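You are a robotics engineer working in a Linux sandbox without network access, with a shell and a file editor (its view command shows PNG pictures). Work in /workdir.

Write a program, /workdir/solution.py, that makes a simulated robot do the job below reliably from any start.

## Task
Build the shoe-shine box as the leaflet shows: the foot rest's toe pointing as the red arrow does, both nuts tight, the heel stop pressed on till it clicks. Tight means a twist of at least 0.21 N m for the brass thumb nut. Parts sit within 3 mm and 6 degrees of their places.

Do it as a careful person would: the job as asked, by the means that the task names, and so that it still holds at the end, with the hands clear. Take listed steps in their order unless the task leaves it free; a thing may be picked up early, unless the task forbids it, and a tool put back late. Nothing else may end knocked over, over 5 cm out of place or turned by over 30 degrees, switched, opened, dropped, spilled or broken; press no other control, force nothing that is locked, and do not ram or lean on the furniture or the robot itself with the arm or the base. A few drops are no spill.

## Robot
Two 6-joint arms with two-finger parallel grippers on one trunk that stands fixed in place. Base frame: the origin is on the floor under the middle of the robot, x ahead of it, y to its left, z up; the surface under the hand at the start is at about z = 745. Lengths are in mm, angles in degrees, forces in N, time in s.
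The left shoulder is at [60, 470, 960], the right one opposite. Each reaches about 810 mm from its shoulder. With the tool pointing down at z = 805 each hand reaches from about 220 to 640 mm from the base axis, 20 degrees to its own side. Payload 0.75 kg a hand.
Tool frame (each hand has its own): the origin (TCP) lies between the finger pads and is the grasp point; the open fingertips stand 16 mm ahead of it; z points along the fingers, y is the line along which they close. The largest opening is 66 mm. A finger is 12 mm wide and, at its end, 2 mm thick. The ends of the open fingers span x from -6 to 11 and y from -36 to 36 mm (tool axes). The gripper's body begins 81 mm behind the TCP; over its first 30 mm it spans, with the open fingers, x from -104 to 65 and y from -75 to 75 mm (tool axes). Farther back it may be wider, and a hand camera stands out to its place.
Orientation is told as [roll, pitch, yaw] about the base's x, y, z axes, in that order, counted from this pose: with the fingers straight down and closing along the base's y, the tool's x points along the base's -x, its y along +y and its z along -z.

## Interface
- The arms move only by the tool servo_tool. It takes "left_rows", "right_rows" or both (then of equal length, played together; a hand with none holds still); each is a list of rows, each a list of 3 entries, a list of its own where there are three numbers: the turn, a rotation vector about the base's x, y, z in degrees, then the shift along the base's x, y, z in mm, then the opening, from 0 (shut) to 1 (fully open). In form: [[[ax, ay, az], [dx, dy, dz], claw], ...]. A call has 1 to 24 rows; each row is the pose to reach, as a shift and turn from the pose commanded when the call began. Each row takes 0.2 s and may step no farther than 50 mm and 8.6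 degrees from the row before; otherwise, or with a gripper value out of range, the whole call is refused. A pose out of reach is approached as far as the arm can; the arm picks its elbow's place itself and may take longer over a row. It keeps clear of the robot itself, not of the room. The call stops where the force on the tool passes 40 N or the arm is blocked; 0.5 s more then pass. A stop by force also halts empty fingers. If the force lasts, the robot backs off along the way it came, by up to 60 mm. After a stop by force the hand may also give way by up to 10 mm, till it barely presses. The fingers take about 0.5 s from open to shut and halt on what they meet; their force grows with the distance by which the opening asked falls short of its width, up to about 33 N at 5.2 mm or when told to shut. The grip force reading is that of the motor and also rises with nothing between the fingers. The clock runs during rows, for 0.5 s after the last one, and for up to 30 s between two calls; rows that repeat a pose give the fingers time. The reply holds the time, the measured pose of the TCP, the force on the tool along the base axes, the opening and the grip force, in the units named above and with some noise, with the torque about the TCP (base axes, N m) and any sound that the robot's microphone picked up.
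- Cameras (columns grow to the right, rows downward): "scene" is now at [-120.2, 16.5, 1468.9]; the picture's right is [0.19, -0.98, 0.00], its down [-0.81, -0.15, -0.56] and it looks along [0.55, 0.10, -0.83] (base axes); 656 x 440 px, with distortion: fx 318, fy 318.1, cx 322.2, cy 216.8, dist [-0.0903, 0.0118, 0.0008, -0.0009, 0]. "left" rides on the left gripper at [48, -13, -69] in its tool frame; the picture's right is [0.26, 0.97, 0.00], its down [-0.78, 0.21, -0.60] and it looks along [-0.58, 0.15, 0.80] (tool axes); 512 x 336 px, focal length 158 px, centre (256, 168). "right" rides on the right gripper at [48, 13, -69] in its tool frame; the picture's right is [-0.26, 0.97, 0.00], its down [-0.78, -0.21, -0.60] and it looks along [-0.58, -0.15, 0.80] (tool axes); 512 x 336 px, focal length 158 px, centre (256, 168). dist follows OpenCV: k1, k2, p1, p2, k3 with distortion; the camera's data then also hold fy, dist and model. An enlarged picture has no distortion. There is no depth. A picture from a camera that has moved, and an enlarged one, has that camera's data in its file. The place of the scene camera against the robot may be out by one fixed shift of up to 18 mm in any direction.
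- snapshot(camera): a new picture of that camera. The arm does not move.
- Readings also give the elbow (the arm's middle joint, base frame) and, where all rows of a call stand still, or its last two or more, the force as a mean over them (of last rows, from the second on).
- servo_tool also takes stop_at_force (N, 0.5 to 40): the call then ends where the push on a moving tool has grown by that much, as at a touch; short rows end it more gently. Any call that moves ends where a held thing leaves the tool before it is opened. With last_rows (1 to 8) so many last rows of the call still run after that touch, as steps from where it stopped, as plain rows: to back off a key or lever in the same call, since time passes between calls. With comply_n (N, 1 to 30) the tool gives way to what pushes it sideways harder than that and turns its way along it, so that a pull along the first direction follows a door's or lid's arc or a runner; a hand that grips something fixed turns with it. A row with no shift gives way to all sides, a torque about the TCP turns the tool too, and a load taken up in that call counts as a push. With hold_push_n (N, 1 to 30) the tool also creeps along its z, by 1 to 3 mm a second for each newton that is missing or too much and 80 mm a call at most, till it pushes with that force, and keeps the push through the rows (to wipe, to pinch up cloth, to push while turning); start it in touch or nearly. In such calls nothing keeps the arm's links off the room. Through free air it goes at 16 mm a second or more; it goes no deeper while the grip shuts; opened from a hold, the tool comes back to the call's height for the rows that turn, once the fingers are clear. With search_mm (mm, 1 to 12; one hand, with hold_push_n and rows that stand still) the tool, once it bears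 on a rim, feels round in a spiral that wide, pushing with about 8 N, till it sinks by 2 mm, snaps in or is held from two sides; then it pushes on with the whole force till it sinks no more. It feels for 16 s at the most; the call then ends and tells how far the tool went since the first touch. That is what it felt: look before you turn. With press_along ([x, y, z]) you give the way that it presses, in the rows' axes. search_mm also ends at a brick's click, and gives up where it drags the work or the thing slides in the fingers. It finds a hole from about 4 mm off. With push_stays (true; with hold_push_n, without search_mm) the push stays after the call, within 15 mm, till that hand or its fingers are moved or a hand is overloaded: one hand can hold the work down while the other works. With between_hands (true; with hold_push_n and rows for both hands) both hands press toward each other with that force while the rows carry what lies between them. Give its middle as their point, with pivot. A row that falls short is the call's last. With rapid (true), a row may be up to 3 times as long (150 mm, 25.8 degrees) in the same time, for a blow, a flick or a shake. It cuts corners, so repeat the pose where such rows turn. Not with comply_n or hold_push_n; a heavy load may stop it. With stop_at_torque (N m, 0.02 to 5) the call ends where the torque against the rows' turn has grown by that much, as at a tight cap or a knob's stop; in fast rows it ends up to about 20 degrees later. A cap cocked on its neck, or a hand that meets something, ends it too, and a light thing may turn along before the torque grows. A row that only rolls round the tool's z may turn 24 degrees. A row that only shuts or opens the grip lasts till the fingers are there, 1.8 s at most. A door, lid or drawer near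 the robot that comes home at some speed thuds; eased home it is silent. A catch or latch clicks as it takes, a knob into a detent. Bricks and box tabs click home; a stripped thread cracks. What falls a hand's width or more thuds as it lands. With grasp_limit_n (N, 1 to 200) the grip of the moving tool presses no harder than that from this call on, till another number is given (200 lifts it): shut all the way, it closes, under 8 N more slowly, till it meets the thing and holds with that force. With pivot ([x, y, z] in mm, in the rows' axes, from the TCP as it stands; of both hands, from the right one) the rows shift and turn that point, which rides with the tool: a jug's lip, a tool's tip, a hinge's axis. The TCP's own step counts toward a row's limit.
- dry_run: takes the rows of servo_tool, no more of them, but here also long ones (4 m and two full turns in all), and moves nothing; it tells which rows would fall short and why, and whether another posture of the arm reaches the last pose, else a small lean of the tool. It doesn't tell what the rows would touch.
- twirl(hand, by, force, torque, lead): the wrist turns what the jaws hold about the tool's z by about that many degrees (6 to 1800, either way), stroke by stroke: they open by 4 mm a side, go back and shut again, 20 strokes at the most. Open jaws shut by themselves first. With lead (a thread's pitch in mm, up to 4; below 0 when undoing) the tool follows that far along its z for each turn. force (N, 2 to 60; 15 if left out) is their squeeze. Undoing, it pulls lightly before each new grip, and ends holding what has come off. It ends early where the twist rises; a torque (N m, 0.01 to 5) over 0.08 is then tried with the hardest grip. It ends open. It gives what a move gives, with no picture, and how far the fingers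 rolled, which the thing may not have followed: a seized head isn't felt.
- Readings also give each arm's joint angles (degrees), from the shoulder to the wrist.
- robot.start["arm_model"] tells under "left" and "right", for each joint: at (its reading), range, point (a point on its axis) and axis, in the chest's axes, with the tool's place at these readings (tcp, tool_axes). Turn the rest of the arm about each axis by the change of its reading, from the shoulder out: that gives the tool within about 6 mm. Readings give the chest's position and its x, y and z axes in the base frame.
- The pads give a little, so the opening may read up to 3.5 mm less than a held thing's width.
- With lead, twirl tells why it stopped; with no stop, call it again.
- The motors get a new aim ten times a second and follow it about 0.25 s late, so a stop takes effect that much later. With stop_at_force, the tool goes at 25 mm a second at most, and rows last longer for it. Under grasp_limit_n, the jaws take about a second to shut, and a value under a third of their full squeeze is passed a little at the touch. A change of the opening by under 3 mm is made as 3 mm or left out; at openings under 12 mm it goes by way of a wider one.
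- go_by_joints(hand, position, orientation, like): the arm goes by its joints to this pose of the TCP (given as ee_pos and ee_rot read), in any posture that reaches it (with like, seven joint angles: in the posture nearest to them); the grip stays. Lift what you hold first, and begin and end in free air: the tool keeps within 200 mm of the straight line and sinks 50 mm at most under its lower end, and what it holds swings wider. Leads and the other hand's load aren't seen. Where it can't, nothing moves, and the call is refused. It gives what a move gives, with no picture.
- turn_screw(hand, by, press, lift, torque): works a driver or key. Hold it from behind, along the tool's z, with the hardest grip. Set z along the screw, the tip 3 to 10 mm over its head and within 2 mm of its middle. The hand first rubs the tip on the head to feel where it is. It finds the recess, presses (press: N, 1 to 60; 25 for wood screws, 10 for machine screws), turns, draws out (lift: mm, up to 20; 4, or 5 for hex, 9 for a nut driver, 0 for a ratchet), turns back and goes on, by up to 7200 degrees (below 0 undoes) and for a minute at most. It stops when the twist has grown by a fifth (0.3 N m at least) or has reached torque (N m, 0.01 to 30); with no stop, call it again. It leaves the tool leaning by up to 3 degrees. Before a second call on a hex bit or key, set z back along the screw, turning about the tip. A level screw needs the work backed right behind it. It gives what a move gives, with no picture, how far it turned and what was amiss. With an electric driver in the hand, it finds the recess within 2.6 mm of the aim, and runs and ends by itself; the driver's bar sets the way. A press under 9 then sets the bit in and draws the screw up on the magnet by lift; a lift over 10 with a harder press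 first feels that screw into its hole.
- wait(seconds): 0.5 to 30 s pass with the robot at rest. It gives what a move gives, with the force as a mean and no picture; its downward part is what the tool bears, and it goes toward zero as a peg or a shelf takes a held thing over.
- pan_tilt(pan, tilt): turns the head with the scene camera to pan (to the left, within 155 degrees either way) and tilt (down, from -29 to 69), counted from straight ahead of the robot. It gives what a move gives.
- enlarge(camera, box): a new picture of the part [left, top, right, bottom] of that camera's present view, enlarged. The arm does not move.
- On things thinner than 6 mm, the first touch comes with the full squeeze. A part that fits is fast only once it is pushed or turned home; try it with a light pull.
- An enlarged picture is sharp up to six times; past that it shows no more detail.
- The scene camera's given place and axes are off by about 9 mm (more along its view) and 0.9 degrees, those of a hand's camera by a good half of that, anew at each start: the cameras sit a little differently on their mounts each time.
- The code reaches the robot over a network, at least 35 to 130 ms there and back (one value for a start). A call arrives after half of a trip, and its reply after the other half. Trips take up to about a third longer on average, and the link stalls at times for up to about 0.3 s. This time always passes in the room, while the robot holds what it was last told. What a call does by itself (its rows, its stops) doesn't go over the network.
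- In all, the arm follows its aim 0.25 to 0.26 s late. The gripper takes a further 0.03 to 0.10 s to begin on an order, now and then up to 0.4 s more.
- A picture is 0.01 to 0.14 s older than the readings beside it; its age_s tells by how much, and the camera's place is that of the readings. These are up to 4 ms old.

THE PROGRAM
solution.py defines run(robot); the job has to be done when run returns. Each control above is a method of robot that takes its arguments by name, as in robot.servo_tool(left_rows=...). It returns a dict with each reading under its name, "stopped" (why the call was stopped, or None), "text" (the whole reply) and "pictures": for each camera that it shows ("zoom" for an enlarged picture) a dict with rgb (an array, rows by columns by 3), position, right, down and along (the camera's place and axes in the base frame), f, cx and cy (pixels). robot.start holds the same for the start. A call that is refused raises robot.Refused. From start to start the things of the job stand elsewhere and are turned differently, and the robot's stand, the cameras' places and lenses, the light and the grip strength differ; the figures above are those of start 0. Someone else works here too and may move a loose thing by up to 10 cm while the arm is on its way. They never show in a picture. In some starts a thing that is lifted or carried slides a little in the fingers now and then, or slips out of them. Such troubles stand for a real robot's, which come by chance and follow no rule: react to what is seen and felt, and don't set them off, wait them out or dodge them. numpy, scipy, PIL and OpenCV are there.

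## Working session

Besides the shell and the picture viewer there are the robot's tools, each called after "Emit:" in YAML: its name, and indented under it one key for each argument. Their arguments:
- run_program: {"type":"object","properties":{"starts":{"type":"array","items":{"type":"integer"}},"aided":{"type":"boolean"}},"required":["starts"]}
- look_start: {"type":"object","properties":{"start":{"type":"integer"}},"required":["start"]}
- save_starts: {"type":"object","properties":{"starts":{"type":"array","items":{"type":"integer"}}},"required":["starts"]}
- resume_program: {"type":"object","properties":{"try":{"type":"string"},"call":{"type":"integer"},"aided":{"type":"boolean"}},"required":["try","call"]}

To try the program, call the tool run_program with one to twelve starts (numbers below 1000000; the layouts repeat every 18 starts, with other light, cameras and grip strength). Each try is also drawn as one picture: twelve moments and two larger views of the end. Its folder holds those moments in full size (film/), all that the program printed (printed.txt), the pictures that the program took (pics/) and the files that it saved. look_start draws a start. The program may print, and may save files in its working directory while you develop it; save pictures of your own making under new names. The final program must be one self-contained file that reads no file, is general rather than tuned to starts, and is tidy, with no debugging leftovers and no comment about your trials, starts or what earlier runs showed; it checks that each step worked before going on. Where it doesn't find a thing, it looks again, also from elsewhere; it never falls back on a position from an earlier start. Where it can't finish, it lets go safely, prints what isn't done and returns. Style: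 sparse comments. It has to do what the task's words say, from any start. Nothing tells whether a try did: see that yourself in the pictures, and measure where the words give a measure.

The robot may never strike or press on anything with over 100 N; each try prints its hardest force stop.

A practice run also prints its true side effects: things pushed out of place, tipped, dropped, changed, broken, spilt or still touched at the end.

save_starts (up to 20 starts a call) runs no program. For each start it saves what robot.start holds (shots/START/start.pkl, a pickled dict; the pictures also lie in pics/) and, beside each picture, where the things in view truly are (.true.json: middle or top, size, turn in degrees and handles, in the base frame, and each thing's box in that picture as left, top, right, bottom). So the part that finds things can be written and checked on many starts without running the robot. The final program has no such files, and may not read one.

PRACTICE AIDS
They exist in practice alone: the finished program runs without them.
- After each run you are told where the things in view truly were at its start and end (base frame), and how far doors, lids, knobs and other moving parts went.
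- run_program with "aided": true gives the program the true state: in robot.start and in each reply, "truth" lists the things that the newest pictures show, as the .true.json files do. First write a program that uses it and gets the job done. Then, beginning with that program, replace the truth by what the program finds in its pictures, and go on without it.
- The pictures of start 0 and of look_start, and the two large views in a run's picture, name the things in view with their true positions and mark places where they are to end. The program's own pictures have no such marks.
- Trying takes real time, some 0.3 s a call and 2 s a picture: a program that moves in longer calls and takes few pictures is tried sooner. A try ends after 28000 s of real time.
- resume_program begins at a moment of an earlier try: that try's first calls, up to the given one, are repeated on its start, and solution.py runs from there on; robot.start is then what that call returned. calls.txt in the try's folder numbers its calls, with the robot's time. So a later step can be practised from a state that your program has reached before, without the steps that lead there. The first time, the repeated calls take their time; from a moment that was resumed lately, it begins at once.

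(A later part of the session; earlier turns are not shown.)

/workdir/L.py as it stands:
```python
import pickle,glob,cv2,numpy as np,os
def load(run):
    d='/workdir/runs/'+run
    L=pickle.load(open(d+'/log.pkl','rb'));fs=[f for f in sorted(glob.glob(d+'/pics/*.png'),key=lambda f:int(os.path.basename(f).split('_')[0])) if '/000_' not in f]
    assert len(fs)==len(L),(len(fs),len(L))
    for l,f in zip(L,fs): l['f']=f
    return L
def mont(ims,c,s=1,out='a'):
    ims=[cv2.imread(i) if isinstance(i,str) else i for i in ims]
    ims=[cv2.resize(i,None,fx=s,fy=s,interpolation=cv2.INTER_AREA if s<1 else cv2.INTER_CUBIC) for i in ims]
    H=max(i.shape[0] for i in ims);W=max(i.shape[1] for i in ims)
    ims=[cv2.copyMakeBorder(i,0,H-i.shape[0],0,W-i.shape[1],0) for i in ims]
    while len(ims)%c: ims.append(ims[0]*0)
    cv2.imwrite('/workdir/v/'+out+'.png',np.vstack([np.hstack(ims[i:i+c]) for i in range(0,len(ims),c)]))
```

Emit:
run_program:
  starts: [0,4,5,8,14]

```text
start 0: the program ran to its end; ended at 910 s after 590 calls; force stops 0; side effects: none; picture: runs/018_start0/film.png
truly, at the start (base frame, mm): shine box floor middle [450.0, 6.0, 817.0], turned 5.0 degrees; grooved corner post middle [634.0, 198.0, 800.0], turned -123.0 degrees; grooved corner post middle [731.0, 453.0, 800.0], turned -158.0 degrees; grooved corner post middle [424.0, 205.0, 800.0], turned -22.0 degrees; grooved corner post middle [529.0, 477.0, 806.0], turned 8.0 degrees; notched side wall middle [451.0, 390.0, 778.0], turned -90.0 degrees; tall end wall middle [545.0, 390.0, 792.0], turned -90.0 degrees; notched side wall middle [498.0, 390.0, 778.0], turned -90.0 degrees; tall end wall middle [592.0, 390.0, 792.0], turned -90.0 degrees; eared divider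 middle [404.0, 390.0, 778.0], turned -90.0 degrees; cross rail middle [637.0, -339.0, 752.0], turned 96.0 degrees; turned pillar middle [390.0, -298.0, 767.0], turned -83.0 degrees; cross rail middle [513.0, -398.0, 752.0], turned -87.0 degrees; turned pillar middle [475.0, -336.0, 767.0], turned 180.0 degrees; long bridge bar middle [463.0, -159.0, 757.0], turned -3.0 degrees; sole-shaped foot rest middle [708.0, -248.0, 756.0], turned -175.0 degrees
truly, at the end (base frame, mm): shine box floor middle [299.0, 118.0, 817.0], turned 89.0 degrees; grooved corner post middle [232.0, 7.0, 807.0], turned 178.0 degrees; grooved corner post middle [235.0, 231.0, 807.0], turned 88.0 degrees; grooved corner post middle [364.0, 5.0, 807.0], turned -92.0 degrees; grooved corner post middle [367.0, 230.0, 807.0], turned 0.0 degrees; notched side wall middle [226.0, 120.0, 793.0], turned -91.0 degrees; tall end wall middle [301.0, 237.0, 807.0], turned 0.0 degrees; notched side wall middle [373.0, 118.0, 793.0], turned -90.0 degrees; tall end wall middle [280.0, -2.0, 824.0], turned -92.0 degrees; eared divider middle [404.0, 390.0, 778.0], turned -90.0 degrees; cross rail middle [637.0, -339.0, 752.0], turned 96.0 degrees; turned pillar middle [390.0, -298.0, 767.0], turned -83.0 degrees; cross rail middle [513.0, -398.0, 752.0], turned -87.0 degrees; turned pillar middle [475.0, -336.0, 767.0], turned 180.0 degrees; long bridge bar middle [463.0, -159.0, 757.0], turned -3.0 degrees; sole-shaped foot rest middle [708.0, -248.0, 756.0], turned -175.0 degrees
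Setback: the end wall is not where it was
Setback: the end wall is not where it was
Setback: the end wall is not where it was
Setback: the end wall is not where it was
Setback: the end wall is not where it was
Setback: the end wall is not where it was
Setback: the end wall is not where it was
placed 7 of 18

start 4: the program ran to its end; ended at 1099 s after 774 calls; force stops 0; side effects: none; picture: runs/018_start4/film.png
truly, at the start (base frame, mm): shine box floor middle [490.0, 98.0, 817.0], turned -163.0 degrees; grooved corner post middle [798.0, 437.0, 800.0], turned 142.0 degrees; grooved corner post middle [616.0, 491.0, 806.0], turned -146.0 degrees; grooved corner post middle [325.0, 323.0, 800.0], turned 98.0 degrees; grooved corner post middle [631.0, 265.0, 800.0], turned 132.0 degrees; notched side wall middle [492.0, 400.0, 778.0], turned -90.0 degrees; tall end wall middle [586.0, 400.0, 792.0], turned -90.0 degrees; notched side wall middle [539.0, 400.0, 778.0], turned -90.0 degrees; tall end wall middle [633.0, 400.0, 792.0], turned -90.0 degrees; eared divider middle [445.0, 400.0, 778.0], turned -90.0 degrees; cross rail middle [619.0, -297.0, 752.0], turned -89.0 degrees; turned pillar middle [740.0, -457.0, 767.0], turned -129.0 degrees; cross rail middle [610.0, -387.0, 752.0], turned -92.0 degrees; turned pillar middle [499.0, -220.0, 767.0], turned -5.0 degrees; long bridge bar middle [561.0, -112.0, 757.0], turned -179.0 degrees; sole-shaped foot rest middle [668.0, -217.0, 756.0], turned 1.0 degrees
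truly, at the end (base frame, mm): shine box floor middle [298.0, 111.0, 817.0], turned -91.0 degrees; grooved corner post middle [363.0, -2.0, 807.0], turned -91.0 degrees; grooved corner post middle [230.0, 0.0, 807.0], turned 179.0 degrees; grooved corner post middle [221.0, 225.0, 821.0], turned 89.0 degrees; grooved corner post middle [367.0, 222.0, 807.0], turned -1.0 degrees; notched side wall middle [218.0, 113.0, 793.0], turned -87.0 degrees; tall end wall middle [301.0, 229.0, 807.0], turned 180.0 degrees; notched side wall middle [372.0, 111.0, 793.0], turned -91.0 degrees; tall end wall middle [281.0, -8.0, 824.0], turned -102.0 degrees; eared divider middle [445.0, 400.0, 778.0], turned -90.0 degrees; cross rail middle [619.0, -297.0, 752.0], turned -89.0 degrees; turned pillar middle [740.0, -457.0, 767.0], turned -129.0 degrees; cross rail middle [610.0, -387.0, 752.0], turned -92.0 degrees; turned pillar middle [499.0, -220.0, 767.0], turned -5.0 degrees; long bridge bar middle [561.0, -112.0, 757.0], turned -179.0 degrees; sole-shaped foot rest middle [668.0, -217.0, 756.0], turned 1.0 degrees
Setback: the end wall is not where it was
Setback: the end wall is not where it was
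Setback: the end wall is not where it was
Setback: the end wall is not where it was
Setback: the end wall is not where it was
Setback: the end wall is not where it was
Setback: the end wall is not where it was
placed 7 of 18

start 5: the program ran to its end; ended at 540 s after 352 calls; force stops 0; side effects: sb end0 is still touched; picture: runs/018_start5/film.png
truly, at the start (base frame, mm): shine box floor middle [502.0, 60.0, 817.0], turned 171.0 degrees; grooved corner post middle [559.0, 560.0, 800.0], turned 54.0 degrees; grooved corner post middle [626.0, 512.0, 806.0], turned 132.0 degrees; grooved corner post middle [449.0, 221.0, 800.0], turned -74.0 degrees; grooved corner post middle [674.0, 226.0, 800.0], turned 23.0 degrees; notched side wall middle [492.0, 400.0, 778.0], turned -90.0 degrees; tall end wall middle [586.0, 400.0, 792.0], turned -90.0 degrees; notched side wall middle [539.0, 400.0, 778.0], turned -90.0 degrees; tall end wall middle [633.0, 400.0, 792.0], turned -90.0 degrees; eared divider middle [445.0, 400.0, 778.0], turned -90.0 degrees; cross rail middle [566.0, -361.0, 752.0], turned 2.0 degrees; turned pillar middle [353.0, -98.0, 767.0], turned -48.0 degrees; cross rail middle [627.0, -394.0, 752.0], turned 2.0 degrees; turned pillar middle [691.0, -402.0, 767.0], turned 175.0 degrees; long bridge bar middle [571.0, -126.0, 757.0], turned 9.0 degrees; sole-shaped foot rest middle [701.0, -244.0, 756.0], turned 11.0 degrees
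truly, at the end (base frame, mm): shine box floor middle [306.0, 112.0, 817.0], turned 90.0 degrees; grooved corner post middle [371.0, -1.0, 807.0], turned -90.0 degrees; grooved corner post middle [241.0, 224.0, 811.0], turned 90.0 degrees; grooved corner post middle [239.0, 0.0, 807.0], turned 180.0 degrees; grooved corner post middle [374.0, 223.0, 807.0], turned -1.0 degrees; notched side wall middle [232.0, 111.0, 793.0], turned -90.0 degrees; tall end wall middle [307.0, 231.0, 839.0], turned 0.0 degrees; notched side wall middle [380.0, 110.0, 793.0], turned -91.0 degrees; tall end wall middle [633.0, 400.0, 792.0], turned -90.0 degrees; eared divider middle [445.0, 400.0, 778.0], turned -90.0 degrees; cross rail middle [566.0, -361.0, 752.0], turned 2.0 degrees; turned pillar middle [353.0, -98.0, 767.0], turned -48.0 degrees; cross rail middle [627.0, -394.0, 752.0], turned 2.0 degrees; turned pillar middle [691.0, -402.0, 767.0], turned 175.0 degrees; long bridge bar middle [571.0, -126.0, 757.0], turned 9.0 degrees; sole-shaped foot rest middle [701.0, -244.0, 756.0], turned 11.0 degrees
Setback: the left arm has no free way
Setback: the left arm has no free way
Setback: the left arm has no free way
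Setback: the left arm has no free way
Setback: the left arm has no free way
Setback: the left arm has no free way
Setback: the left arm has no free way
placed 6 of 18

start 8: the program ran to its end; ended at 1207 s after 760 calls; force stops 0; side effects: none; picture: runs/018_start8/film.png
truly, at the start (base frame, mm): shine box floor middle [474.0, 61.0, 817.0], turned 155.0 degrees; grooved corner post middle [394.0, 430.0, 800.0], turned 159.0 degrees; grooved corner post middle [799.0, 473.0, 800.0], turned -156.0 degrees; grooved corner post middle [683.0, 144.0, 800.0], turned -59.0 degrees; grooved corner post middle [577.0, 249.0, 800.0], turned 103.0 degrees; notched side wall middle [513.0, 416.0, 778.0], turned -92.0 degrees; tall end wall middle [607.0, 413.0, 792.0], turned -92.0 degrees; notched side wall middle [560.0, 414.0, 778.0], turned -92.0 degrees; tall end wall middle [654.0, 411.0, 792.0], turned -92.0 degrees; eared divider middle [466.0, 418.0, 778.0], turned -92.0 degrees; cross rail middle [714.0, -310.0, 752.0], turned -101.0 degrees; turned pillar middle [495.0, -450.0, 767.0], turned -175.0 degrees; cross rail middle [712.0, -403.0, 752.0], turned 97.0 degrees; turned pillar middle [368.0, -192.0, 767.0], turned -163.0 degrees; long bridge bar middle [620.0, -120.0, 757.0], turned 0.0 degrees; sole-shaped foot rest middle [685.0, -209.0, 756.0], turned 11.0 degrees
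truly, at the end (base frame, mm): shine box floor middle [295.0, 126.0, 817.0], turned 89.0 degrees; grooved corner post middle [230.0, 238.0, 807.0], turned 89.0 degrees; grooved corner post middle [360.0, 13.0, 807.0], turned -90.0 degrees; grooved corner post middle [237.0, 55.0, 785.0], turned -6.0 degrees; grooved corner post middle [362.0, 237.0, 807.0], turned -1.0 degrees; notched side wall middle [213.0, 118.0, 769.0], turned -96.0 degrees; tall end wall middle [296.0, 245.0, 807.0], turned 0.0 degrees; notched side wall middle [368.0, 126.0, 793.0], turned -91.0 degrees; tall end wall middle [240.0, -63.0, 759.0], turned 89.0 degrees; eared divider middle [466.0, 418.0, 778.0], turned -92.0 degrees; cross rail middle [714.0, -310.0, 752.0], turned -101.0 degrees; turned pillar middle [495.0, -450.0, 767.0], turned -175.0 degrees; cross rail middle [712.0, -403.0, 752.0], turned 97.0 degrees; turned pillar middle [368.0, -192.0, 767.0], turned -163.0 degrees; long bridge bar middle [620.0, -120.0, 757.0], turned 0.0 degrees; sole-shaped foot rest middle [685.0, -209.0, 756.0], turned 11.0 degrees
Setback: the end wall is not where it was
Setback: the end wall is not where it was
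Setback: the end wall is not where it was
Setback: the end wall is not where it was
Setback: the left arm has no free way
Setback: the end wall is not where it was
Setback: the end wall is not where it was
placed 7 of 18

start 14: the program ran to its end; ended at 1530 s after 1025 calls; force stops 0; side effects: none; picture: runs/018_start14/film.png
truly, at the start (base frame, mm): shine box floor middle [502.0, 54.0, 817.0], turned -90.0 degrees; grooved corner post middle [569.0, 465.0, 806.0], turned -9.0 degrees; grooved corner post middle [777.0, 249.0, 800.0], turned -51.0 degrees; grooved corner post middle [475.0, 224.0, 772.0], turned 90.0 degrees; grooved corner post middle [750.0, 306.0, 800.0], turned -117.0 degrees; notched side wall middle [400.0, 403.0, 778.0], turned -105.0 degrees; tall end wall middle [491.0, 379.0, 792.0], turned -105.0 degrees; notched side wall middle [445.0, 391.0, 778.0], turned -105.0 degrees; tall end wall middle [536.0, 367.0, 792.0], turned -105.0 degrees; eared divider middle [354.0, 415.0, 778.0], turned -105.0 degrees; cross rail middle [667.0, -400.0, 752.0], turned 92.0 degrees; turned pillar middle [392.0, -411.0, 767.0], turned -157.0 degrees; cross rail middle [630.0, -481.0, 752.0], turned -84.0 degrees; turned pillar middle [507.0, -436.0, 767.0], turned -12.0 degrees; long bridge bar middle [557.0, -168.0, 757.0], turned -6.0 degrees; sole-shaped foot rest middle [607.0, -253.0, 756.0], turned -2.0 degrees
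truly, at the end (base frame, mm): shine box floor middle [293.0, 120.0, 817.0], turned -91.0 degrees; grooved corner post middle [358.0, 7.0, 807.0], turned -90.0 degrees; grooved corner post middle [361.0, 231.0, 807.0], turned 0.0 degrees; grooved corner post middle [228.0, 233.0, 807.0], turned 89.0 degrees; grooved corner post middle [225.0, 9.0, 807.0], turned 179.0 degrees; notched side wall middle [219.0, 122.0, 793.0], turned 89.0 degrees; tall end wall middle [295.0, 239.0, 807.0], turned 179.0 degrees; notched side wall middle [367.0, 120.0, 793.0], turned 89.0 degrees; tall end wall middle [292.0, 1.0, 807.0], turned -1.0 degrees; eared divider middle [354.0, 415.0, 778.0], turned -105.0 degrees; cross rail middle [667.0, -400.0, 752.0], turned 92.0 degrees; turned pillar middle [392.0, -411.0, 767.0], turned -157.0 degrees; cross rail middle [630.0, -481.0, 752.0], turned -84.0 degrees; turned pillar middle [507.0, -436.0, 767.0], turned -12.0 degrees; long bridge bar middle [557.0, -168.0, 757.0], turned -6.0 degrees; sole-shaped foot rest middle [607.0, -253.0, 756.0], turned -2.0 degrees
Setback: the fingers missed the post
Setback: the end wall is not where it was
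Setback: the end wall is not where it was
Setback: the end wall is not where it was
Setback: the end wall is not where it was
Setback: the end wall is not where it was
Setback: the end wall is not where it was
placed 7 of 18
```

```bash
cd /workdir; for s in 0 4 5; do echo == $s; awk '/approach L end wall/{f=1} f' runs/018_start$s/log.txt | grep -v "fit#\|CK\|inspect\|->\|park\|search\|resurvey\|recover" | cut -c1-130 | head -42; done
```

```text
== 0
 267  approach L end wall(547.7 390.3 748.9 y89.6 t0.2) g(-28.4 -0.0 79.9 y180.0 t12.0) t412 c89
 269  pick L end wall(547.0 389.9 747.9 y89.8 t0.2) g(-28.4 -0.0 79.9 y180.0 t12.0) t418 c90
 271     mv miss [1.39 0.62 0.29] [0.04 0.03 0.01] F [ 3.6 -1.4 -2.4] w 18.1
 272     mv miss [ 1.34  0.13 -0.87] [ 0.13 -0.11  0.03] F [ 1.  -0.3  1. ] w 18.1
 276  insert L end wall (119.5 0.0 21.0 y90.0 t0.0) t426 c90
 281     off [-2.0 -9.5 10.7 -1.2 1.1 0.2]
 282     mv miss [ 0.6   0.82 -0.61] [ 0.2  -0.05 -0.29] F [-3.6  2.3 -1.4] w 4.8
 282   thread_in L (119.5 0.0 21.0 y90.0 t0.0) . t434 c91
 287      off [0.9 -0.8 -4.4 -0.7 -0.1 -0.2]
 287   seat L (119.5 0.0 21.0 y90.0 t0.0) t442 c93
 288      mv miss [-0.16 -0.49  3.37] [-0.01  0.16  0.07] F [-1.8  1.9  8.2] w 4.8
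 291      off [0.9 -0.1 0.2 -0.0 -0.5 0.4]
 291   let_go L floor(301.8 111.5 745.0 y90.4 t0.0) t448 c95
 294   verify L end wall(300.0 231.4 766.2 y-179.2 t0.6) end wall (119.5 0.0 21.0 y90.0 t0.0) t454 c95
 297      PLACED end wall [-0.4 -1.4 -2.4 -3.1 -0.7 0.2] 0.47
 297     NOT ACCEPTED
 297  approach L end wall(300.9 234.4 763.6 y-179.5 t3.2) g(-28.4 -0.0 79.9 y180.0 t12.0) t454 c97
 299  pick L end wall(300.7 234.0 763.6 y-179.9 t3.0) g(-28.4 -0.0 79.9 y180.0 t12.0) t458 c98
 301     mv miss [-0.72 -0.7  -0.03] [-0.14 -0.11  0.11] F [0.8 0.3 0.7] w 17.9
 305  insert L end wall (119.5 0.0 21.0 y90.0 t0.0) t465 c98
 310     off [1.5 -11.6 11.7 -1.0 1.8 -0.3]
 311     mv miss [-0.19  0.56 -0.12] [ 0.34  0.1  -0.09] F [-3.4  2.  -1.1] w 4.8
 311   thread_in L (119.5 0.0 21.0 y90.0 t0.0) . t472 c100
 316      off [-1.4 -1.0 -7.2 -0.7 -0.4 -0.2]
 316   seat L (119.5 0.0 21.0 y90.0 t0.0) t480 c101
 317      mv miss [ 0.63 -0.58  3.21] [-0.02 -0.07 -0.07] F [-0.6  0.  10.4] w 4.8
 320      off [-2.5 -0.2 -1.0 -0.3 1.3 -0.2]
 320   let_go L floor(301.2 111.1 745.3 y90.2 t0.1) t486 c103
 323   verify L end wall(303.4 230.6 765.2 y180.0 t1.3) end wall (119.5 0.0 21.0 y90.0 t0.0) t492 c103
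 326      PLACED end wall [-0.5 -0.2 -2.6 -1.5 -0.4 0.0] 0.46
 326  approach L end wall(594.5 390.0 748.0 y89.9 t0.2) g(-28.4 -0.0 79.9 y180.0 t12.0) t492 c106
 328  pick L end wall(593.6 391.6 747.9 y89.7 t0.1) g(-28.4 -0.0 79.9 y180.0 t12.0) t499 c106
 330     mv miss [ 0.58  0.67 -0.07] [ 0.1   0.03 -0.01] F [ 1.4 -0.3  1.9] w 17.9
 334  insert L end wall (-119.5 0.0 21.0 y-90.0 t0.0) t506 c106
 339     off [-8.4 -12.8 8.6 -0.3 -0.3 -1.2]
 340     mv miss [-2.69 -1.43  0.53] [-0.43  0.29 -0.07] F [ 1.4 -6.  -0.9] w 4.8
 340   thread_in L (-119.5 0.0 21.0 y-90.0 t0.0) . t516 c108
 345      off [2.8 -3.9 1.8 -1.3 -0.2 -0.3]
 350      off [-0.3 -0.3 -3.8 -0.7 -0.0 1.1]
 350   seat L (-119.5 0.0 21.0 y-90.0 t0.0) t534 c112
 351      mv miss [-0.36 -0.64  3.55] [-0.04 -0.14 -0.16] F [-0.4 -1.   8.1] w 4.8
 354      off [0.3 1.4 -2.1 1.8 -1.2 0.2]
== 4
 289  approach L end wall(585.1 403.6 750.6 y90.7 t0.2) g(-28.4 -0.0 79.9 y180.0 t12.0) t450 c91
 291  pick L end wall(585.0 404.4 750.2 y90.5 t0.3) g(-28.4 -0.0 79.9 y180.0 t12.0) t457 c92
 293     mv miss [-1.89  1.33 -3.62] [0.04 0.71 0.14] F [-1.7  0.1 -1.2] w 18.2
 294     mv miss [ 0.21  0.56 -0.44] [-0.07  0.14  0.1 ] F [ 1.1  0.  -1.3] w 18.2
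 295     mv miss [-0.7   0.69 -1.66] [-0.06  0.27  0.15] F [1.  0.1 1.1] w 18.2
 299  insert L end wall (-119.5 0.0 21.0 y-90.0 t0.0) t466 c92
 304     off [-0.3 -11.0 10.8 -0.7 0.1 -0.1]
 305     mv miss [-0.7   1.42 -0.29] [ 0.42  0.11 -0.02] F [-2.3  3.4 -0.5] w 4.9
 305   thread_in L (-119.5 0.0 21.0 y-90.0 t0.0) . t474 c93
 310      off [-1.3 -0.2 -7.1 -0.0 -0.4 0.1]
 310   seat L (-119.5 0.0 21.0 y-90.0 t0.0) t481 c94
 311      mv miss [0.02 0.25 3.3 ] [-0.08  0.04  0.21] F [-0.5  2.   9.2] w 4.9
 314      off [0.1 -0.4 -0.4 -0.3 -1.2 0.7]
 314   let_go L floor(300.0 112.1 745.0 y-90.1 t0.0) t487 c96
 317   verify L end wall(300.1 231.8 765.4 y-179.5 t1.2) end wall (-119.5 0.0 21.0 y-90.0 t0.0) t493 c96
 320      PLACED end wall [-3.2 -2.6 -2.0 -4.9 -0.4 0.2] 0.48
 320     NOT ACCEPTED
 320  approach L end wall(303.2 237.7 764.1 y-180.0 t4.9) g(-28.4 -0.0 79.9 y180.0 t12.0) t493 c98
 322  pick L end wall(304.6 237.0 764.8 y179.9 t4.9) g(-28.4 -0.0 79.9 y180.0 t12.0) t496 c98
 324     mv miss [-0.99 -0.55  0.39] [-0.31 -0.18 -0.15] F [ 0.3 -0.8  1.4] w 17.8
 328  insert L end wall (-119.5 0.0 21.0 y-90.0 t0.0) t503 c99
 333     off [2.4 -14.0 11.0 -3.1 0.5 -1.2]
 334     mv miss [-0.13 -0.63  0.36] [ 0.   -0.1  -0.23] F [-3.5  2.5 -0.2] w 4.9
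 334   thread_in L (-119.5 0.0 21.0 y-90.0 t0.0) . t507 c100
 339      off [4.9 1.1 -7.0 -0.9 0.2 0.7]
 339   seat L (-119.5 0.0 21.0 y-90.0 t0.0) t515 c101
 340      mv miss [-0.05 -0.74  3.14] [ 0.02 -0.02  0.44] F [-1.4  0.   9.8] w 4.9
 343      off [1.3 -0.3 1.9 -0.1 -2.6 0.2]
 347      off [-1.4 -0.3 -2.3 0.3 0.2 -0.0]
 347   let_go L floor(301.1 112.4 745.8 y-90.4 t0.2) t527 c105
 350   verify L end wall(303.2 232.2 764.6 y179.6 t0.4) end wall (-119.5 0.0 21.0 y-90.0 t0.0) t532 c105
 353      PLACED end wall [-2.0 -0.2 -2.6 -1.3 -0.7 0.1] 0.51
 353     NOT ACCEPTED
 353  approach L end wall(303.0 232.7 764.3 y179.8 t1.4) g(-28.4 -0.0 79.9 y180.0 t12.0) t532 c108
 355  pick L end wall(303.5 231.8 764.6 y179.7 t1.4) g(-28.4 -0.0 79.9 y180.0 t12.0) t536 c108
 357     mv miss [ 1.76  0.71 -0.18] [-0.17 -0.15  0.37] F [1.1 0.4 1. ] w 17.8
 361  insert L end wall (-119.5 0.0 21.0 y-90.0 t0.0) t543 c109
 366     off [4.7 -12.0 12.1 -1.0 -0.3 -0.2]
 367     mv miss [ 0.72 -0.11 -0.57] [0.1  0.1  0.22] F [-1.7  1.8 -0.9] w 4.9
 367   thread_in L (-119.5 0.0 21.0 y-90.0 t0.0) . t548 c110
 372      off [-6.0 0.5 -1.1 -0.5 1.8 0.4]
 376      off [1.5 0.1 -4.4 0.4 0.3 -0.0]
== 5
 275  approach L end wall(582.2 398.3 751.2 y90.4 t0.3) g(-28.4 -0.0 79.9 y180.0 t12.0) t432 c89
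 277  pick L end wall(582.2 398.1 750.5 y90.3 t0.3) g(-28.4 -0.0 79.9 y180.0 t12.0) t440 c89
 279     mv miss [ 0.13 -1.9   0.81] [-0.28  0.06 -0.03] F [ 6.6 -1.5 -1.1] w 17.8
 280     mv miss [-0.81 -2.6  -0.56] [-0.44  0.12 -0.08] F [-0.2  0.4  1.3] w 17.8
 281     mv miss [-1.6  -1.71 -2.95] [-0.11  0.4   0.22] F [-4.6  0.1  0.7] w 17.8
 282     mv miss [ 0.66 -1.79  0.41] [-0.03  0.05 -0.08] F [ 0.8  0.  -3.1] w 17.8
 286  insert L end wall (119.5 0.0 21.0 y90.0 t0.0) t450 c90
 291     off [-0.3 -11.0 10.7 -1.0 0.4 0.2]
 292     mv miss [-1.28  1.72 -1.95] [0.24 0.34 0.09] F [-2.7  2.  -0.9] w 4.8
 292   thread_in L (119.5 0.0 21.0 y90.0 t0.0) . t459 c91
 297      off [-1.1 -0.3 -7.6 -0.4 -0.1 0.1]
 297   seat L (119.5 0.0 21.0 y90.0 t0.0) t466 c93
 298      mv miss [-0.16  0.04  3.4 ] [-0.07  0.11  0.11] F [ 0.2  1.6 14.5] w 4.8
 301      off [-2.7 -0.4 -0.9 -0.3 1.9 0.2]
 301   let_go L floor(301.3 110.2 745.0 y89.7 t0.0) t473 c95
 304   verify L end wall(304.5 230.7 765.3 y179.8 t1.9) end wall (119.5 0.0 21.0 y90.0 t0.0) t479 c95
 307      PLACED end wall [-4.1 -2.9 -2.4 -4.8 -0.1 0.1] 0.49
 307     NOT ACCEPTED
 307  approach L end wall(305.8 235.7 763.8 y179.9 t4.8) g(-28.4 -0.0 79.9 y180.0 t12.0) t479 c98
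 309  pick L end wall(306.1 235.3 764.4 y179.8 t4.9) g(-28.4 -0.0 79.9 y180.0 t12.0) t483 c98
 311     mv miss [-0.45  0.09 -0.21] [ 0.05 -0.14  0.16] F [ 0.2 -1.5  1.6] w 17.8
 315  insert L end wall (119.5 0.0 21.0 y90.0 t0.0) t490 c98
 320     off [3.7 -10.8 9.9 -0.6 0.8 0.3]
 321     mv miss [-1.    0.45 -0.99] [0.27 0.07 0.02] F [-2.7  2.4 -0.3] w 4.8
 321   thread_in L (119.5 0.0 21.0 y90.0 t0.0) . t495 c100
 326      off [-3.0 -0.2 -7.4 -0.7 -0.1 0.1]
 326   seat L (119.5 0.0 21.0 y90.0 t0.0) t503 c101
 327      mv miss [-0.37 -0.05  2.9 ] [-0.09  0.15 -0.02] F [-0.8  1.1 10.3] w 4.8
 330      off [0.4 0.0 -2.0 -0.1 -0.9 0.2]
 330   let_go L floor(301.7 110.2 745.4 y89.8 t0.1) t510 c103
 333   verify L end wall(301.6 230.0 764.4 y-179.9 t0.8) end wall (119.5 0.0 21.0 y90.0 t0.0) t515 c103
 336      PLACED end wall [-1.3 -2.3 -2.4 -4.4 -0.2 -0.0] 0.50
 336     NOT ACCEPTED
 336  approach L end wall(303.3 234.9 764.2 y179.7 t4.4) g(-28.4 -0.0 79.9 y180.0 t12.0) t515 c106
 338  pick L end wall(303.8 234.5 765.0 y179.6 t4.4) g(-28.4 -0.0 79.9 y180.0 t12.0) t520 c106
 340     mv miss [ 0.34 -0.96  0.69] [ 0.08 -0.13 -0.18] F [0.6 0.7 1.1] w 17.8
 344  insert L end wall (119.5 0.0 21.0 y90.0 t0.0) t527 c107
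 346  PRINT Setback: the left arm has no free way
 347  PRINT Setback: the left arm has no free way
 348  PRINT Setback: the left arm has no free way
 349  PRINT Setback: the left arm has no free way
 350  PRINT Setback: the left arm has no free way
```

```bash
cd /workdir && awk '$1==307 || $1==304' runs/018_start5/log.txt | cut -c1-220; n=$(awk '$1==307' runs/018_start5/log.txt | grep -B1 PLACED | grep -o "fit#[0-9]*" | cut -c5-); m=$(awk '$1==301' runs/018_start5/log.txt | grep -B1 "off" | grep -o "fit#[0-9]*" | cut -c5-); python3 -c "
import L
d='runs/018_start5/ov/'
L.mont([d+'%03d_%d.jpg'%(n,k) for n in ($m,$n) for k in range(3)],3,1.0)"; echo $m $n
```

```text
 304   verify L end wall(304.5 230.7 765.3 y179.8 t1.9) end wall (119.5 0.0 21.0 y90.0 t0.0) t479 c95
 307    fit#177 floo:0.67/286 side:0.26/181 side:0.47/261 post:0.52/60 post:0.58/271 post:0.35/175 | T[0.1 -1.0 1.2 -0.1 -0.2 0.0]
 307    fit#178 floo:0.51/171 side:0.47/180 side:0.50/286 post:0.62/184 post:0.46/177 | T[-1.5 -5.6 0.3 -0.4 0.0 -0.1]
 307    fit#179 floo:0.61/617 side:0.39/380 side:0.49/544 end :0.49/429 post:0.51/60 post:0.56/526 post:0.42/413 | T[0.5 0.2 1.9 -0.1 -0.3 0.2] end [-1.3 -5.4 -1.6 -4.5 -2.0 -0.1] floo[-0.3 0.0 -0.0 -0.0 -0.0 0.0]
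 307      PLACED end wall [-4.1 -2.9 -2.4 -4.8 -0.1 0.1] 0.49
 307     NOT ACCEPTED
 307  CK
 307  approach L end wall(305.8 235.7 763.8 y179.9 t4.8) g(-28.4 -0.0 79.9 y180.0 t12.0) t479 c98
176 179
```

View /workdir/v/a.png

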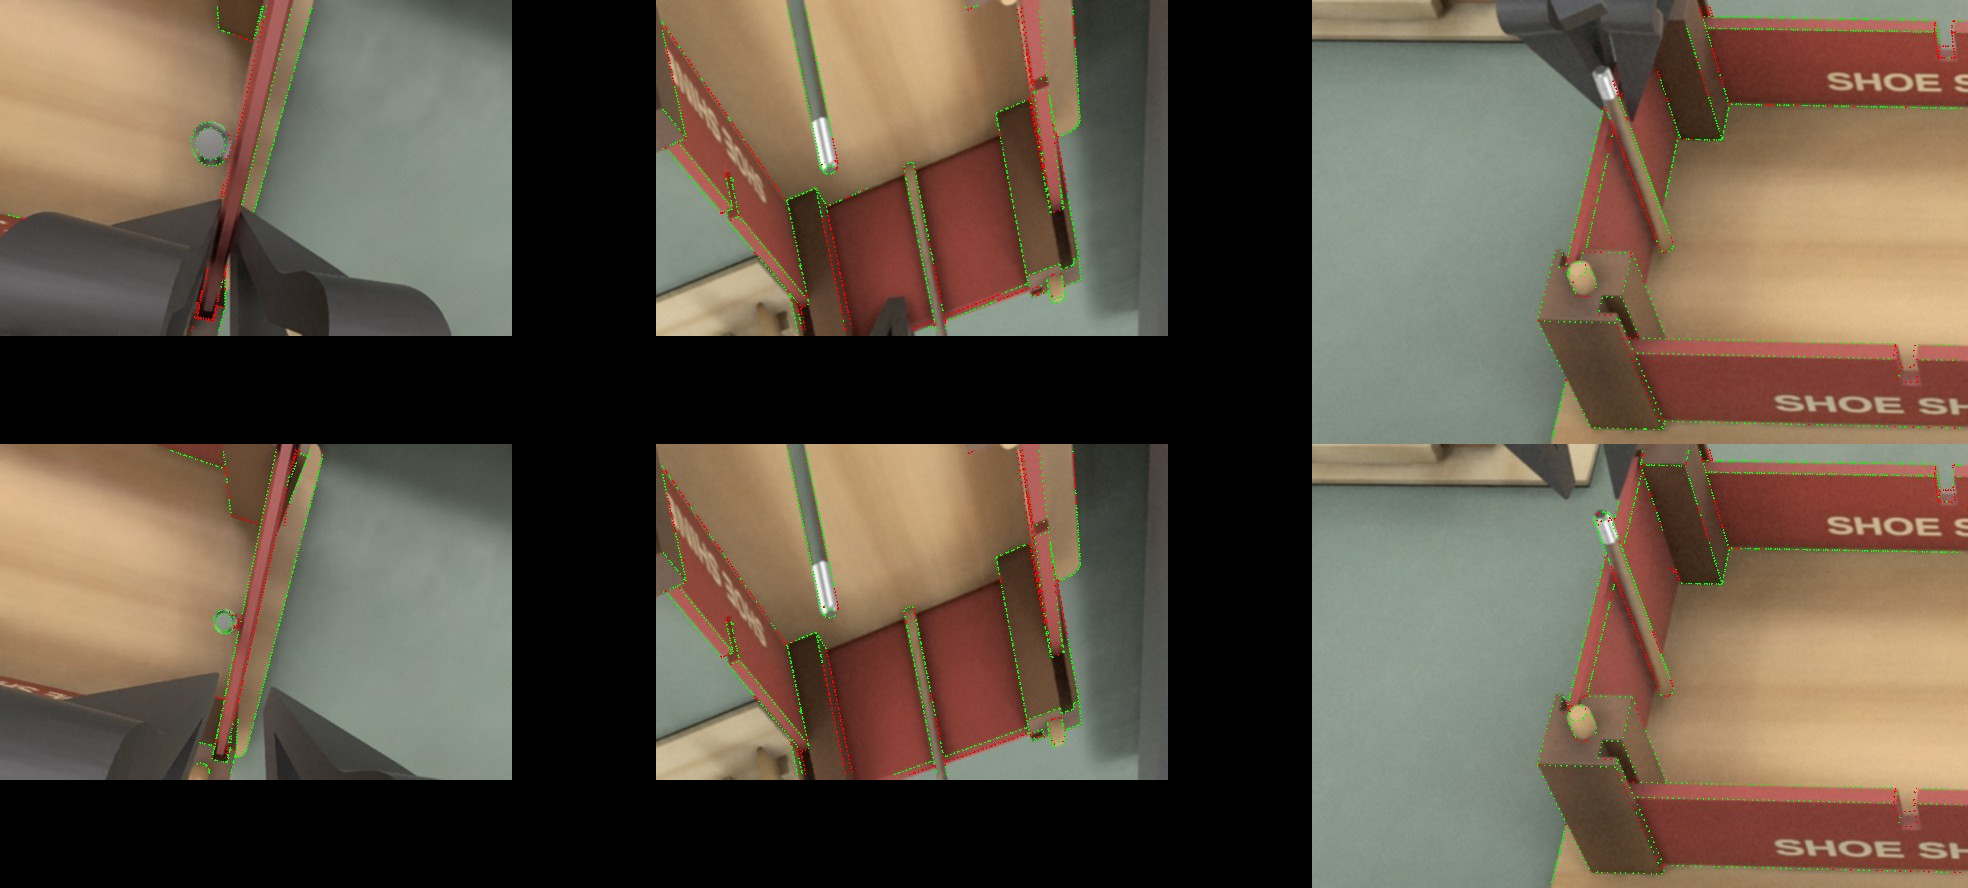

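```bash
cd /workdir && grep -B14 -m1 "missed" runs/018_start14/log.txt | cut -c1-170; grep -h "PLACED\|NOT ACC" runs/018_start*/log.txt | awk '/PLACED/{l=$0; k=$1} {a[k" "FILENAME NR]=0} 1' | grep -v "end wall" | grep -v NOT | cut -c1-90 | awk '!($1==p){if(l)print l} {l=$0;p=$1} END{print l}' | awk '{printf "%s | ", substr($0,18); if (NR%3==0) print ""}'; echo; for s in 0 4 5 8 14; do echo == $s; awk '/thread_in/{if(n)printf "%d ",n; n=0; f=1} /seat L/{f=0} f&&/ off /{n++} END{print n}' runs/018_start$s/log.txt; done; grep -c "approach" runs/018_start*/log.txt
```

```text
 130  put L (625.0 550.0 745.0 y-45.0 t0.0) t231 c47
 132   fit#76 post:0.65/248 | post[-0.0 -0.6 -0.1 -0.1 0.0 -0.2]
 133     mv miss [0.05 1.42 0.68] [-0.3  -0.16  0.18] F [ 0.4 -0.1  1.2] w 26.9
 134     mv miss [1.41 1.63 4.83] [ 0.13 -0.27 -0.21] F [-3.5  0.3  6.1] w 26.9
 134   let_go L t239 c47
 137  CK
 137  approach L post(626.1 551.2 745.0 y-45.1 t0.0) g(0.0 4.0 90.0 y0.0 t0.0) t242 c50
 138   inspect L post(626.1 551.2 745.0 y-45.1 t0.0) t248 c50
 139    fit#77 post:0.79/281 | T[0.3 -0.4 -8.4 1.4 -0.8 -0.0] post[-0.6 1.9 -0.9 -0.1 0.1 0.2]
 139    -> True
 139   -> True
 139  pick L post(619.2 548.4 742.9 y-44.9 t0.1) g(0.0 4.0 90.0 y0.0 t0.0) t248 c51
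 141     mv miss [0.35 1.73 1.12] [ 0.11 -0.25 -0.21] F [ 0.4 -0.7  0.9] w 39.8
 142     mv miss [1.15 0.99 0.98] [ 0.06 -0.16 -0.26] F [-1.5  0.4  1. ] w 39.8
 145  PRINT Setback: the fingers missed the post
post [-0.2 0.3 0.5 -0.1 -0.1 -0.2] 0.72 | post [0.4 -0.0 0.3 0.1 0.0 0.2] 0.72 | post [0.0 -0.0 0.2 -0.0 -0.1 0.2] 0.73 | 
post [-0.1 0.0 0.2 0.0 -0.1 -0.6] 0.75 | side wall [-0.5 -0.3 -0.6 -1.5 -0.3 0.2] 0.51 | side wall [-0.6 -0.3 -0.1 -1.6 -0.2 0.2] 0.55 | 
post [-0.2 0.5 0.5 -0.2 0.0 0.2] 0.78 | post [-0.4 -0.2 0.4 0.1 -0.3 0.2] 0.78 | post [0.2 0.4 0.2 -0.0 -0.1 -0.1] 0.78 | 
post [0.2 -0.0 0.5 -0.2 0.2 -0.1] 0.71 | side wall [0.2 0.6 -0.6 2.3 0.0 -0.0] 0.48 | side wall [0.2 0.0 0.3 1.4 -0.3 -0.1] 0.53 | 
post [0.1 -0.1 0.5 -0.1 -0.0 0.1] 0.77 | post [-0.2 -0.1 0.3 0.0 -0.2 -0.0] 0.77 | post [0.4 0.2 0.7 0.0 0.1 -0.1] 0.72 | 
post [-0.1 -0.2 0.7 0.0 -0.0 -0.6] 0.71 | side wall [0.7 -0.0 -0.4 -1.3 -0.4 0.2] 0.52 | side wall [0.9 -0.4 -0.6 -1.7 -0.7 0.5] 0.51 | 
post [0.3 0.1 0.5 -0.1 -0.0 0.3] 0.80 | post [-0.1 0.0 0.7 -0.1 0.0 0.2] 0.75 | post [0.2 0.4 0.3 0.1 -0.2 0.2] 0.79 | 
post [0.1 0.5 0.1 0.0 0.1 0.2] 0.71 | side wall [-0.8 0.0 -0.3 -1.3 -0.3 0.1] 0.48 | side wall [-0.5 -0.1 -0.2 -1.6 -0.2 0.2] 0.65 | 
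post [-0.3 0.5 0.5 0.1 -0.2 0.3] 0.76 | post [0.2 -0.1 0.0 -0.0 0.2 0.3] 0.61 | post [0.3 -0.1 0.4 -0.3 -0.1 -0.1] 0.69 | 
post [0.0 0.2 0.2 -0.4 0.1 0.0] 0.71 | side wall [1.3 -1.8 -0.4 -5.0 0.1 -0.1] 0.40 | side wall [-0.3 -0.6 -0.4 -1.8 -0.1 0.2] 0.61 | 

== 0
2 1 1 1 1 1 1 2 1 1 1 3
== 4
3 2 1 2 1 1 1 1 2 1 1 1 1 1 1 2 1 1 1
== 5
1 1 1 1 1 3 1 1
== 8
1 1 2 1 1 1 1 1 5 1 2 1 1 3 3 1 1
== 14
4 3 1 2 1 3 1 1 1 1 1 1 1 1 1 1 2 1 4 2 3 2 3
runs/018_start0/log.txt:24
runs/018_start14/log.txt:41
runs/018_start4/log.txt:31
runs/018_start5/log.txt:12
runs/018_start8/log.txt:29
```

```bash
cd /workdir && awk '$1>=354' runs/018_start0/log.txt | grep -v "fit#\|CK\|inspect\|->\|park\|search\|resurvey\|recover\|mv miss" | cut -c1-130 | head -50; grep "approach\|PRINT\|put \|insert" runs/018_start14/log.txt | cut -c1-130 | head -32
```

```text
 354      off [0.3 1.4 -2.1 1.8 -1.2 0.2]
 354   let_go L floor(300.1 109.4 745.3 y90.5 t0.0) t541 c114
 357   verify L end wall(301.7 -8.9 764.3 y0.7 t2.1) end wall (-119.5 0.0 21.0 y-90.0 t0.0) t546 c114
 360      PLACED end wall [-1.4 8.7 -1.7 11.9 0.4 0.6] 0.41
 360     NOT ACCEPTED
 360  approach L end wall(299.1 7.3 765.6 y1.2 t11.9) g(-28.4 -0.0 79.9 y180.0 t12.0) t546 c116
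 362  PRINT Setback: the end wall is not where it was
 372  approach L end wall(299.1 7.3 765.6 y1.2 t11.9) g(-28.4 -0.0 79.9 y180.0 t12.0) t567 c119
 375  pick L end wall(300.6 9.2 763.2 y0.6 t13.1) g(-28.4 -0.0 79.9 y180.0 t12.0) t579 c120
 382  insert L end wall (-119.5 0.0 21.0 y-90.0 t0.0) t588 c120
 390     off [-49.1 -9.0 2.7 6.5 8.7 -0.5]
 391   thread_in L (-119.5 0.0 21.0 y-90.0 t0.0) . t603 c122
 396      off [-0.9 -1.1 -5.4 -0.6 0.2 0.2]
 396   seat L (-119.5 0.0 21.0 y-90.0 t0.0) t611 c123
 400      off [-5.8 -15.3 22.5 -0.8 -1.4 -2.0]
 404      off [-11.1 -13.2 9.0 -2.2 -1.2 -1.9]
 408      off [-10.8 -10.4 2.4 -0.8 -0.5 -2.0]
 412      off [-9.9 -8.8 2.9 -0.4 0.4 -1.1]
 412   let_go L floor(299.8 113.4 745.6 y89.6 t0.2) t634 c130
 415   verify L end wall(288.9 -14.9 769.2 y-1.5 t0.7) end wall (-119.5 0.0 21.0 y-90.0 t0.0) t640 c130
 418      PLACED end wall [-10.0 -12.9 2.8 -2.3 1.8 3.2] 0.14
 418     NOT ACCEPTED
 418  approach L end wall(287.0 -19.2 769.2 y2.7 t2.9) g(-23.5 -0.0 79.2 y180.0 t18.0) t640 c132
 420  pick L end wall(288.6 -16.8 770.3 y2.5 t4.4) g(-23.5 -0.0 79.2 y180.0 t18.0) t643 c132
 428  insert L end wall (-119.5 0.0 21.0 y-90.0 t0.0) t652 c132
 433     off [4.4 -11.4 3.8 1.5 0.3 1.2]
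 434   thread_in L (-119.5 0.0 21.0 y-90.0 t0.0) . t660 c134
 439      off [-0.6 -0.4 -4.2 -0.7 -0.7 -0.4]
 439   seat L (-119.5 0.0 21.0 y-90.0 t0.0) t667 c135
 443      off [2.2 0.9 -1.2 1.9 -1.8 -0.7]
 443   let_go L floor(300.6 117.4 746.3 y89.2 t0.1) t674 c137
 446   verify L end wall(300.9 -1.0 766.5 y-1.4 t2.5) end wall (-119.5 0.0 21.0 y-90.0 t0.0) t679 c137
 449      PLACED end wall [3.8 -2.4 1.6 4.3 -1.7 -0.7] 0.16
 449     NOT ACCEPTED
 449  approach L end wall(303.4 -1.3 769.1 y-1.6 t4.5) g(28.4 0.0 79.9 y0.0 t12.0) t679 c139
 452  PRINT Setback: the end wall is not where it was
 462  approach L end wall(303.4 -1.3 769.1 y-1.6 t4.5) g(28.4 0.0 79.9 y0.0 t12.0) t706 c142
 465  PRINT Setback: the end wall is not where it was
 473  approach L end wall(303.4 -1.3 769.1 y-1.6 t4.5) g(28.4 0.0 79.9 y0.0 t12.0) t724 c143
 476  PRINT Setback: the end wall is not where it was
 484  approach L end wall(303.4 -1.3 769.1 y-1.6 t4.5) g(28.4 0.0 79.9 y0.0 t12.0) t742 c146
 487  PRINT Setback: the end wall is not where it was
 495  approach L end wall(303.4 -1.3 769.1 y-1.6 t4.5) g(28.4 0.0 79.9 y0.0 t12.0) t760 c148
 498  pick L end wall(305.1 2.0 769.0 y2.5 t5.0) g(28.4 0.0 79.9 y0.0 t12.0) t769 c149
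 506  insert L end wall (-119.5 0.0 21.0 y90.0 t0.0) t778 c149
 515     off [-6.0 9.3 4.6 -0.3 0.7 -1.0]
 516   thread_in L (-119.5 0.0 21.0 y90.0 t0.0) . t800 c151
 521      off [-2.0 -0.7 -3.8 1.0 -1.0 0.7]
 521   seat L (-119.5 0.0 21.0 y90.0 t0.0) t808 c153
 525      off [-0.5 -0.7 0.7 -0.1 0.3 0.0]
  71  approach L post(582.1 461.6 751.0 y-11.7 t0.0) g(4.0 0.0 90.0 y0.0 t0.0) t132 c30
  80  insert L post (112.0 66.0 7.0 y0.0 t0.0) t148 c31
 114  approach L post(761.3 300.6 744.9 y58.4 t0.0) g(0.0 10.8 84.6 y90.0 t40.0) t191 c41
 117  approach L post(759.6 298.7 744.2 y-117.4 t0.1) g(-0.0 -4.6 89.8 y90.0 t40.0) t206 c45
 130  put L (625.0 550.0 745.0 y-45.0 t0.0) t231 c47
 137  approach L post(626.1 551.2 745.0 y-45.1 t0.0) g(0.0 4.0 90.0 y0.0 t0.0) t242 c50
 145  PRINT Setback: the fingers missed the post
 154  approach L post(786.7 241.7 745.0 y-3.8 t0.0) g(-12.4 -0.0 88.5 y180.0 t60.0) t269 c59
 157  approach L post(496.4 244.4 772.3 y163.7 t84.0) g(-12.0 -0.0 74.0 y180.0 t90.0) t287 c65
 160  approach L post(496.8 246.1 761.8 y165.6 t88.9) g(-12.6 -0.0 78.3 y180.0 t70.0) t301 c71
 162  approach L post(496.6 245.4 762.8 y75.5 t88.9) g(-0.0 -12.6 78.3 y-90.0 t70.0) t308 c77
 174  put L (525.0 575.0 745.0 y-165.0 t0.0) t325 c78
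 182  approach L post(525.1 575.7 745.0 y-165.2 t0.0) g(-4.0 -0.0 90.0 y0.0 t0.0) t342 c80
 190  insert L post (-112.0 -66.0 7.0 y180.0 t0.0) t356 c81
 221  approach L post(601.9 512.5 792.8 y1.3 t63.1) g(-12.4 0.0 41.5 y-0.0 t60.0) t396 c88
 224  approach L post(634.9 537.5 758.8 y-49.4 t90.0) g(-12.6 0.0 77.7 y0.0 t70.0) t405 c93
 233  put L (648.8 500.4 759.0 y115.6 t90.0) t421 c94
 241  approach L post(648.7 499.6 759.0 y115.7 t90.0) g(-10.8 -0.0 84.6 y180.0 t40.0) t435 c100
 252  put L (625.0 550.0 745.0 y-75.0 t0.0) t458 c101
 260  approach L post(625.8 550.4 745.0 y-75.2 t0.0) g(0.0 4.0 90.0 y0.0 t0.0) t472 c102
 270  insert L post (112.0 -66.0 7.0 y-90.0 t0.0) t487 c103
 290  approach L post(786.9 241.5 744.8 y-51.6 t0.1) g(-11.5 -4.2 110.2 y-160.0 t57.0) t510 c109
 301  put L (500.0 150.0 745.0 y0.0 t0.0) t532 c111
 310  approach L post(500.7 149.0 745.0 y-0.3 t0.0) g(4.0 0.0 90.0 y0.0 t0.0) t552 c112
 321  insert L post (-112.0 66.0 7.0 y90.0 t0.0) t570 c113
 344  approach L side wall(411.8 402.0 749.5 y74.5 t0.1) g(15.0 0.0 53.0 y0.0 t0.0) t593 c119
 353  insert L side wall (0.0 -73.5 21.0 y0.0 t0.0) t607 c120
 374  approach L side wall(455.6 389.8 750.4 y74.2 t0.1) g(15.0 0.0 53.0 y0.0 t0.0) t638 c127
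 383  insert L side wall (0.0 73.5 21.0 y0.0 t0.0) t654 c128
 412  approach L end wall(500.2 375.4 750.9 y74.3 t0.2) g(28.4 0.0 79.9 y0.0 t12.0) t697 c139
 422  insert L end wall (-119.5 0.0 21.0 y90.0 t0.0) t716 c140
 443  approach L end wall(303.5 230.4 763.1 y0.5 t1.0) g(28.4 0.0 79.9 y0.0 t12.0) t742 c145
```

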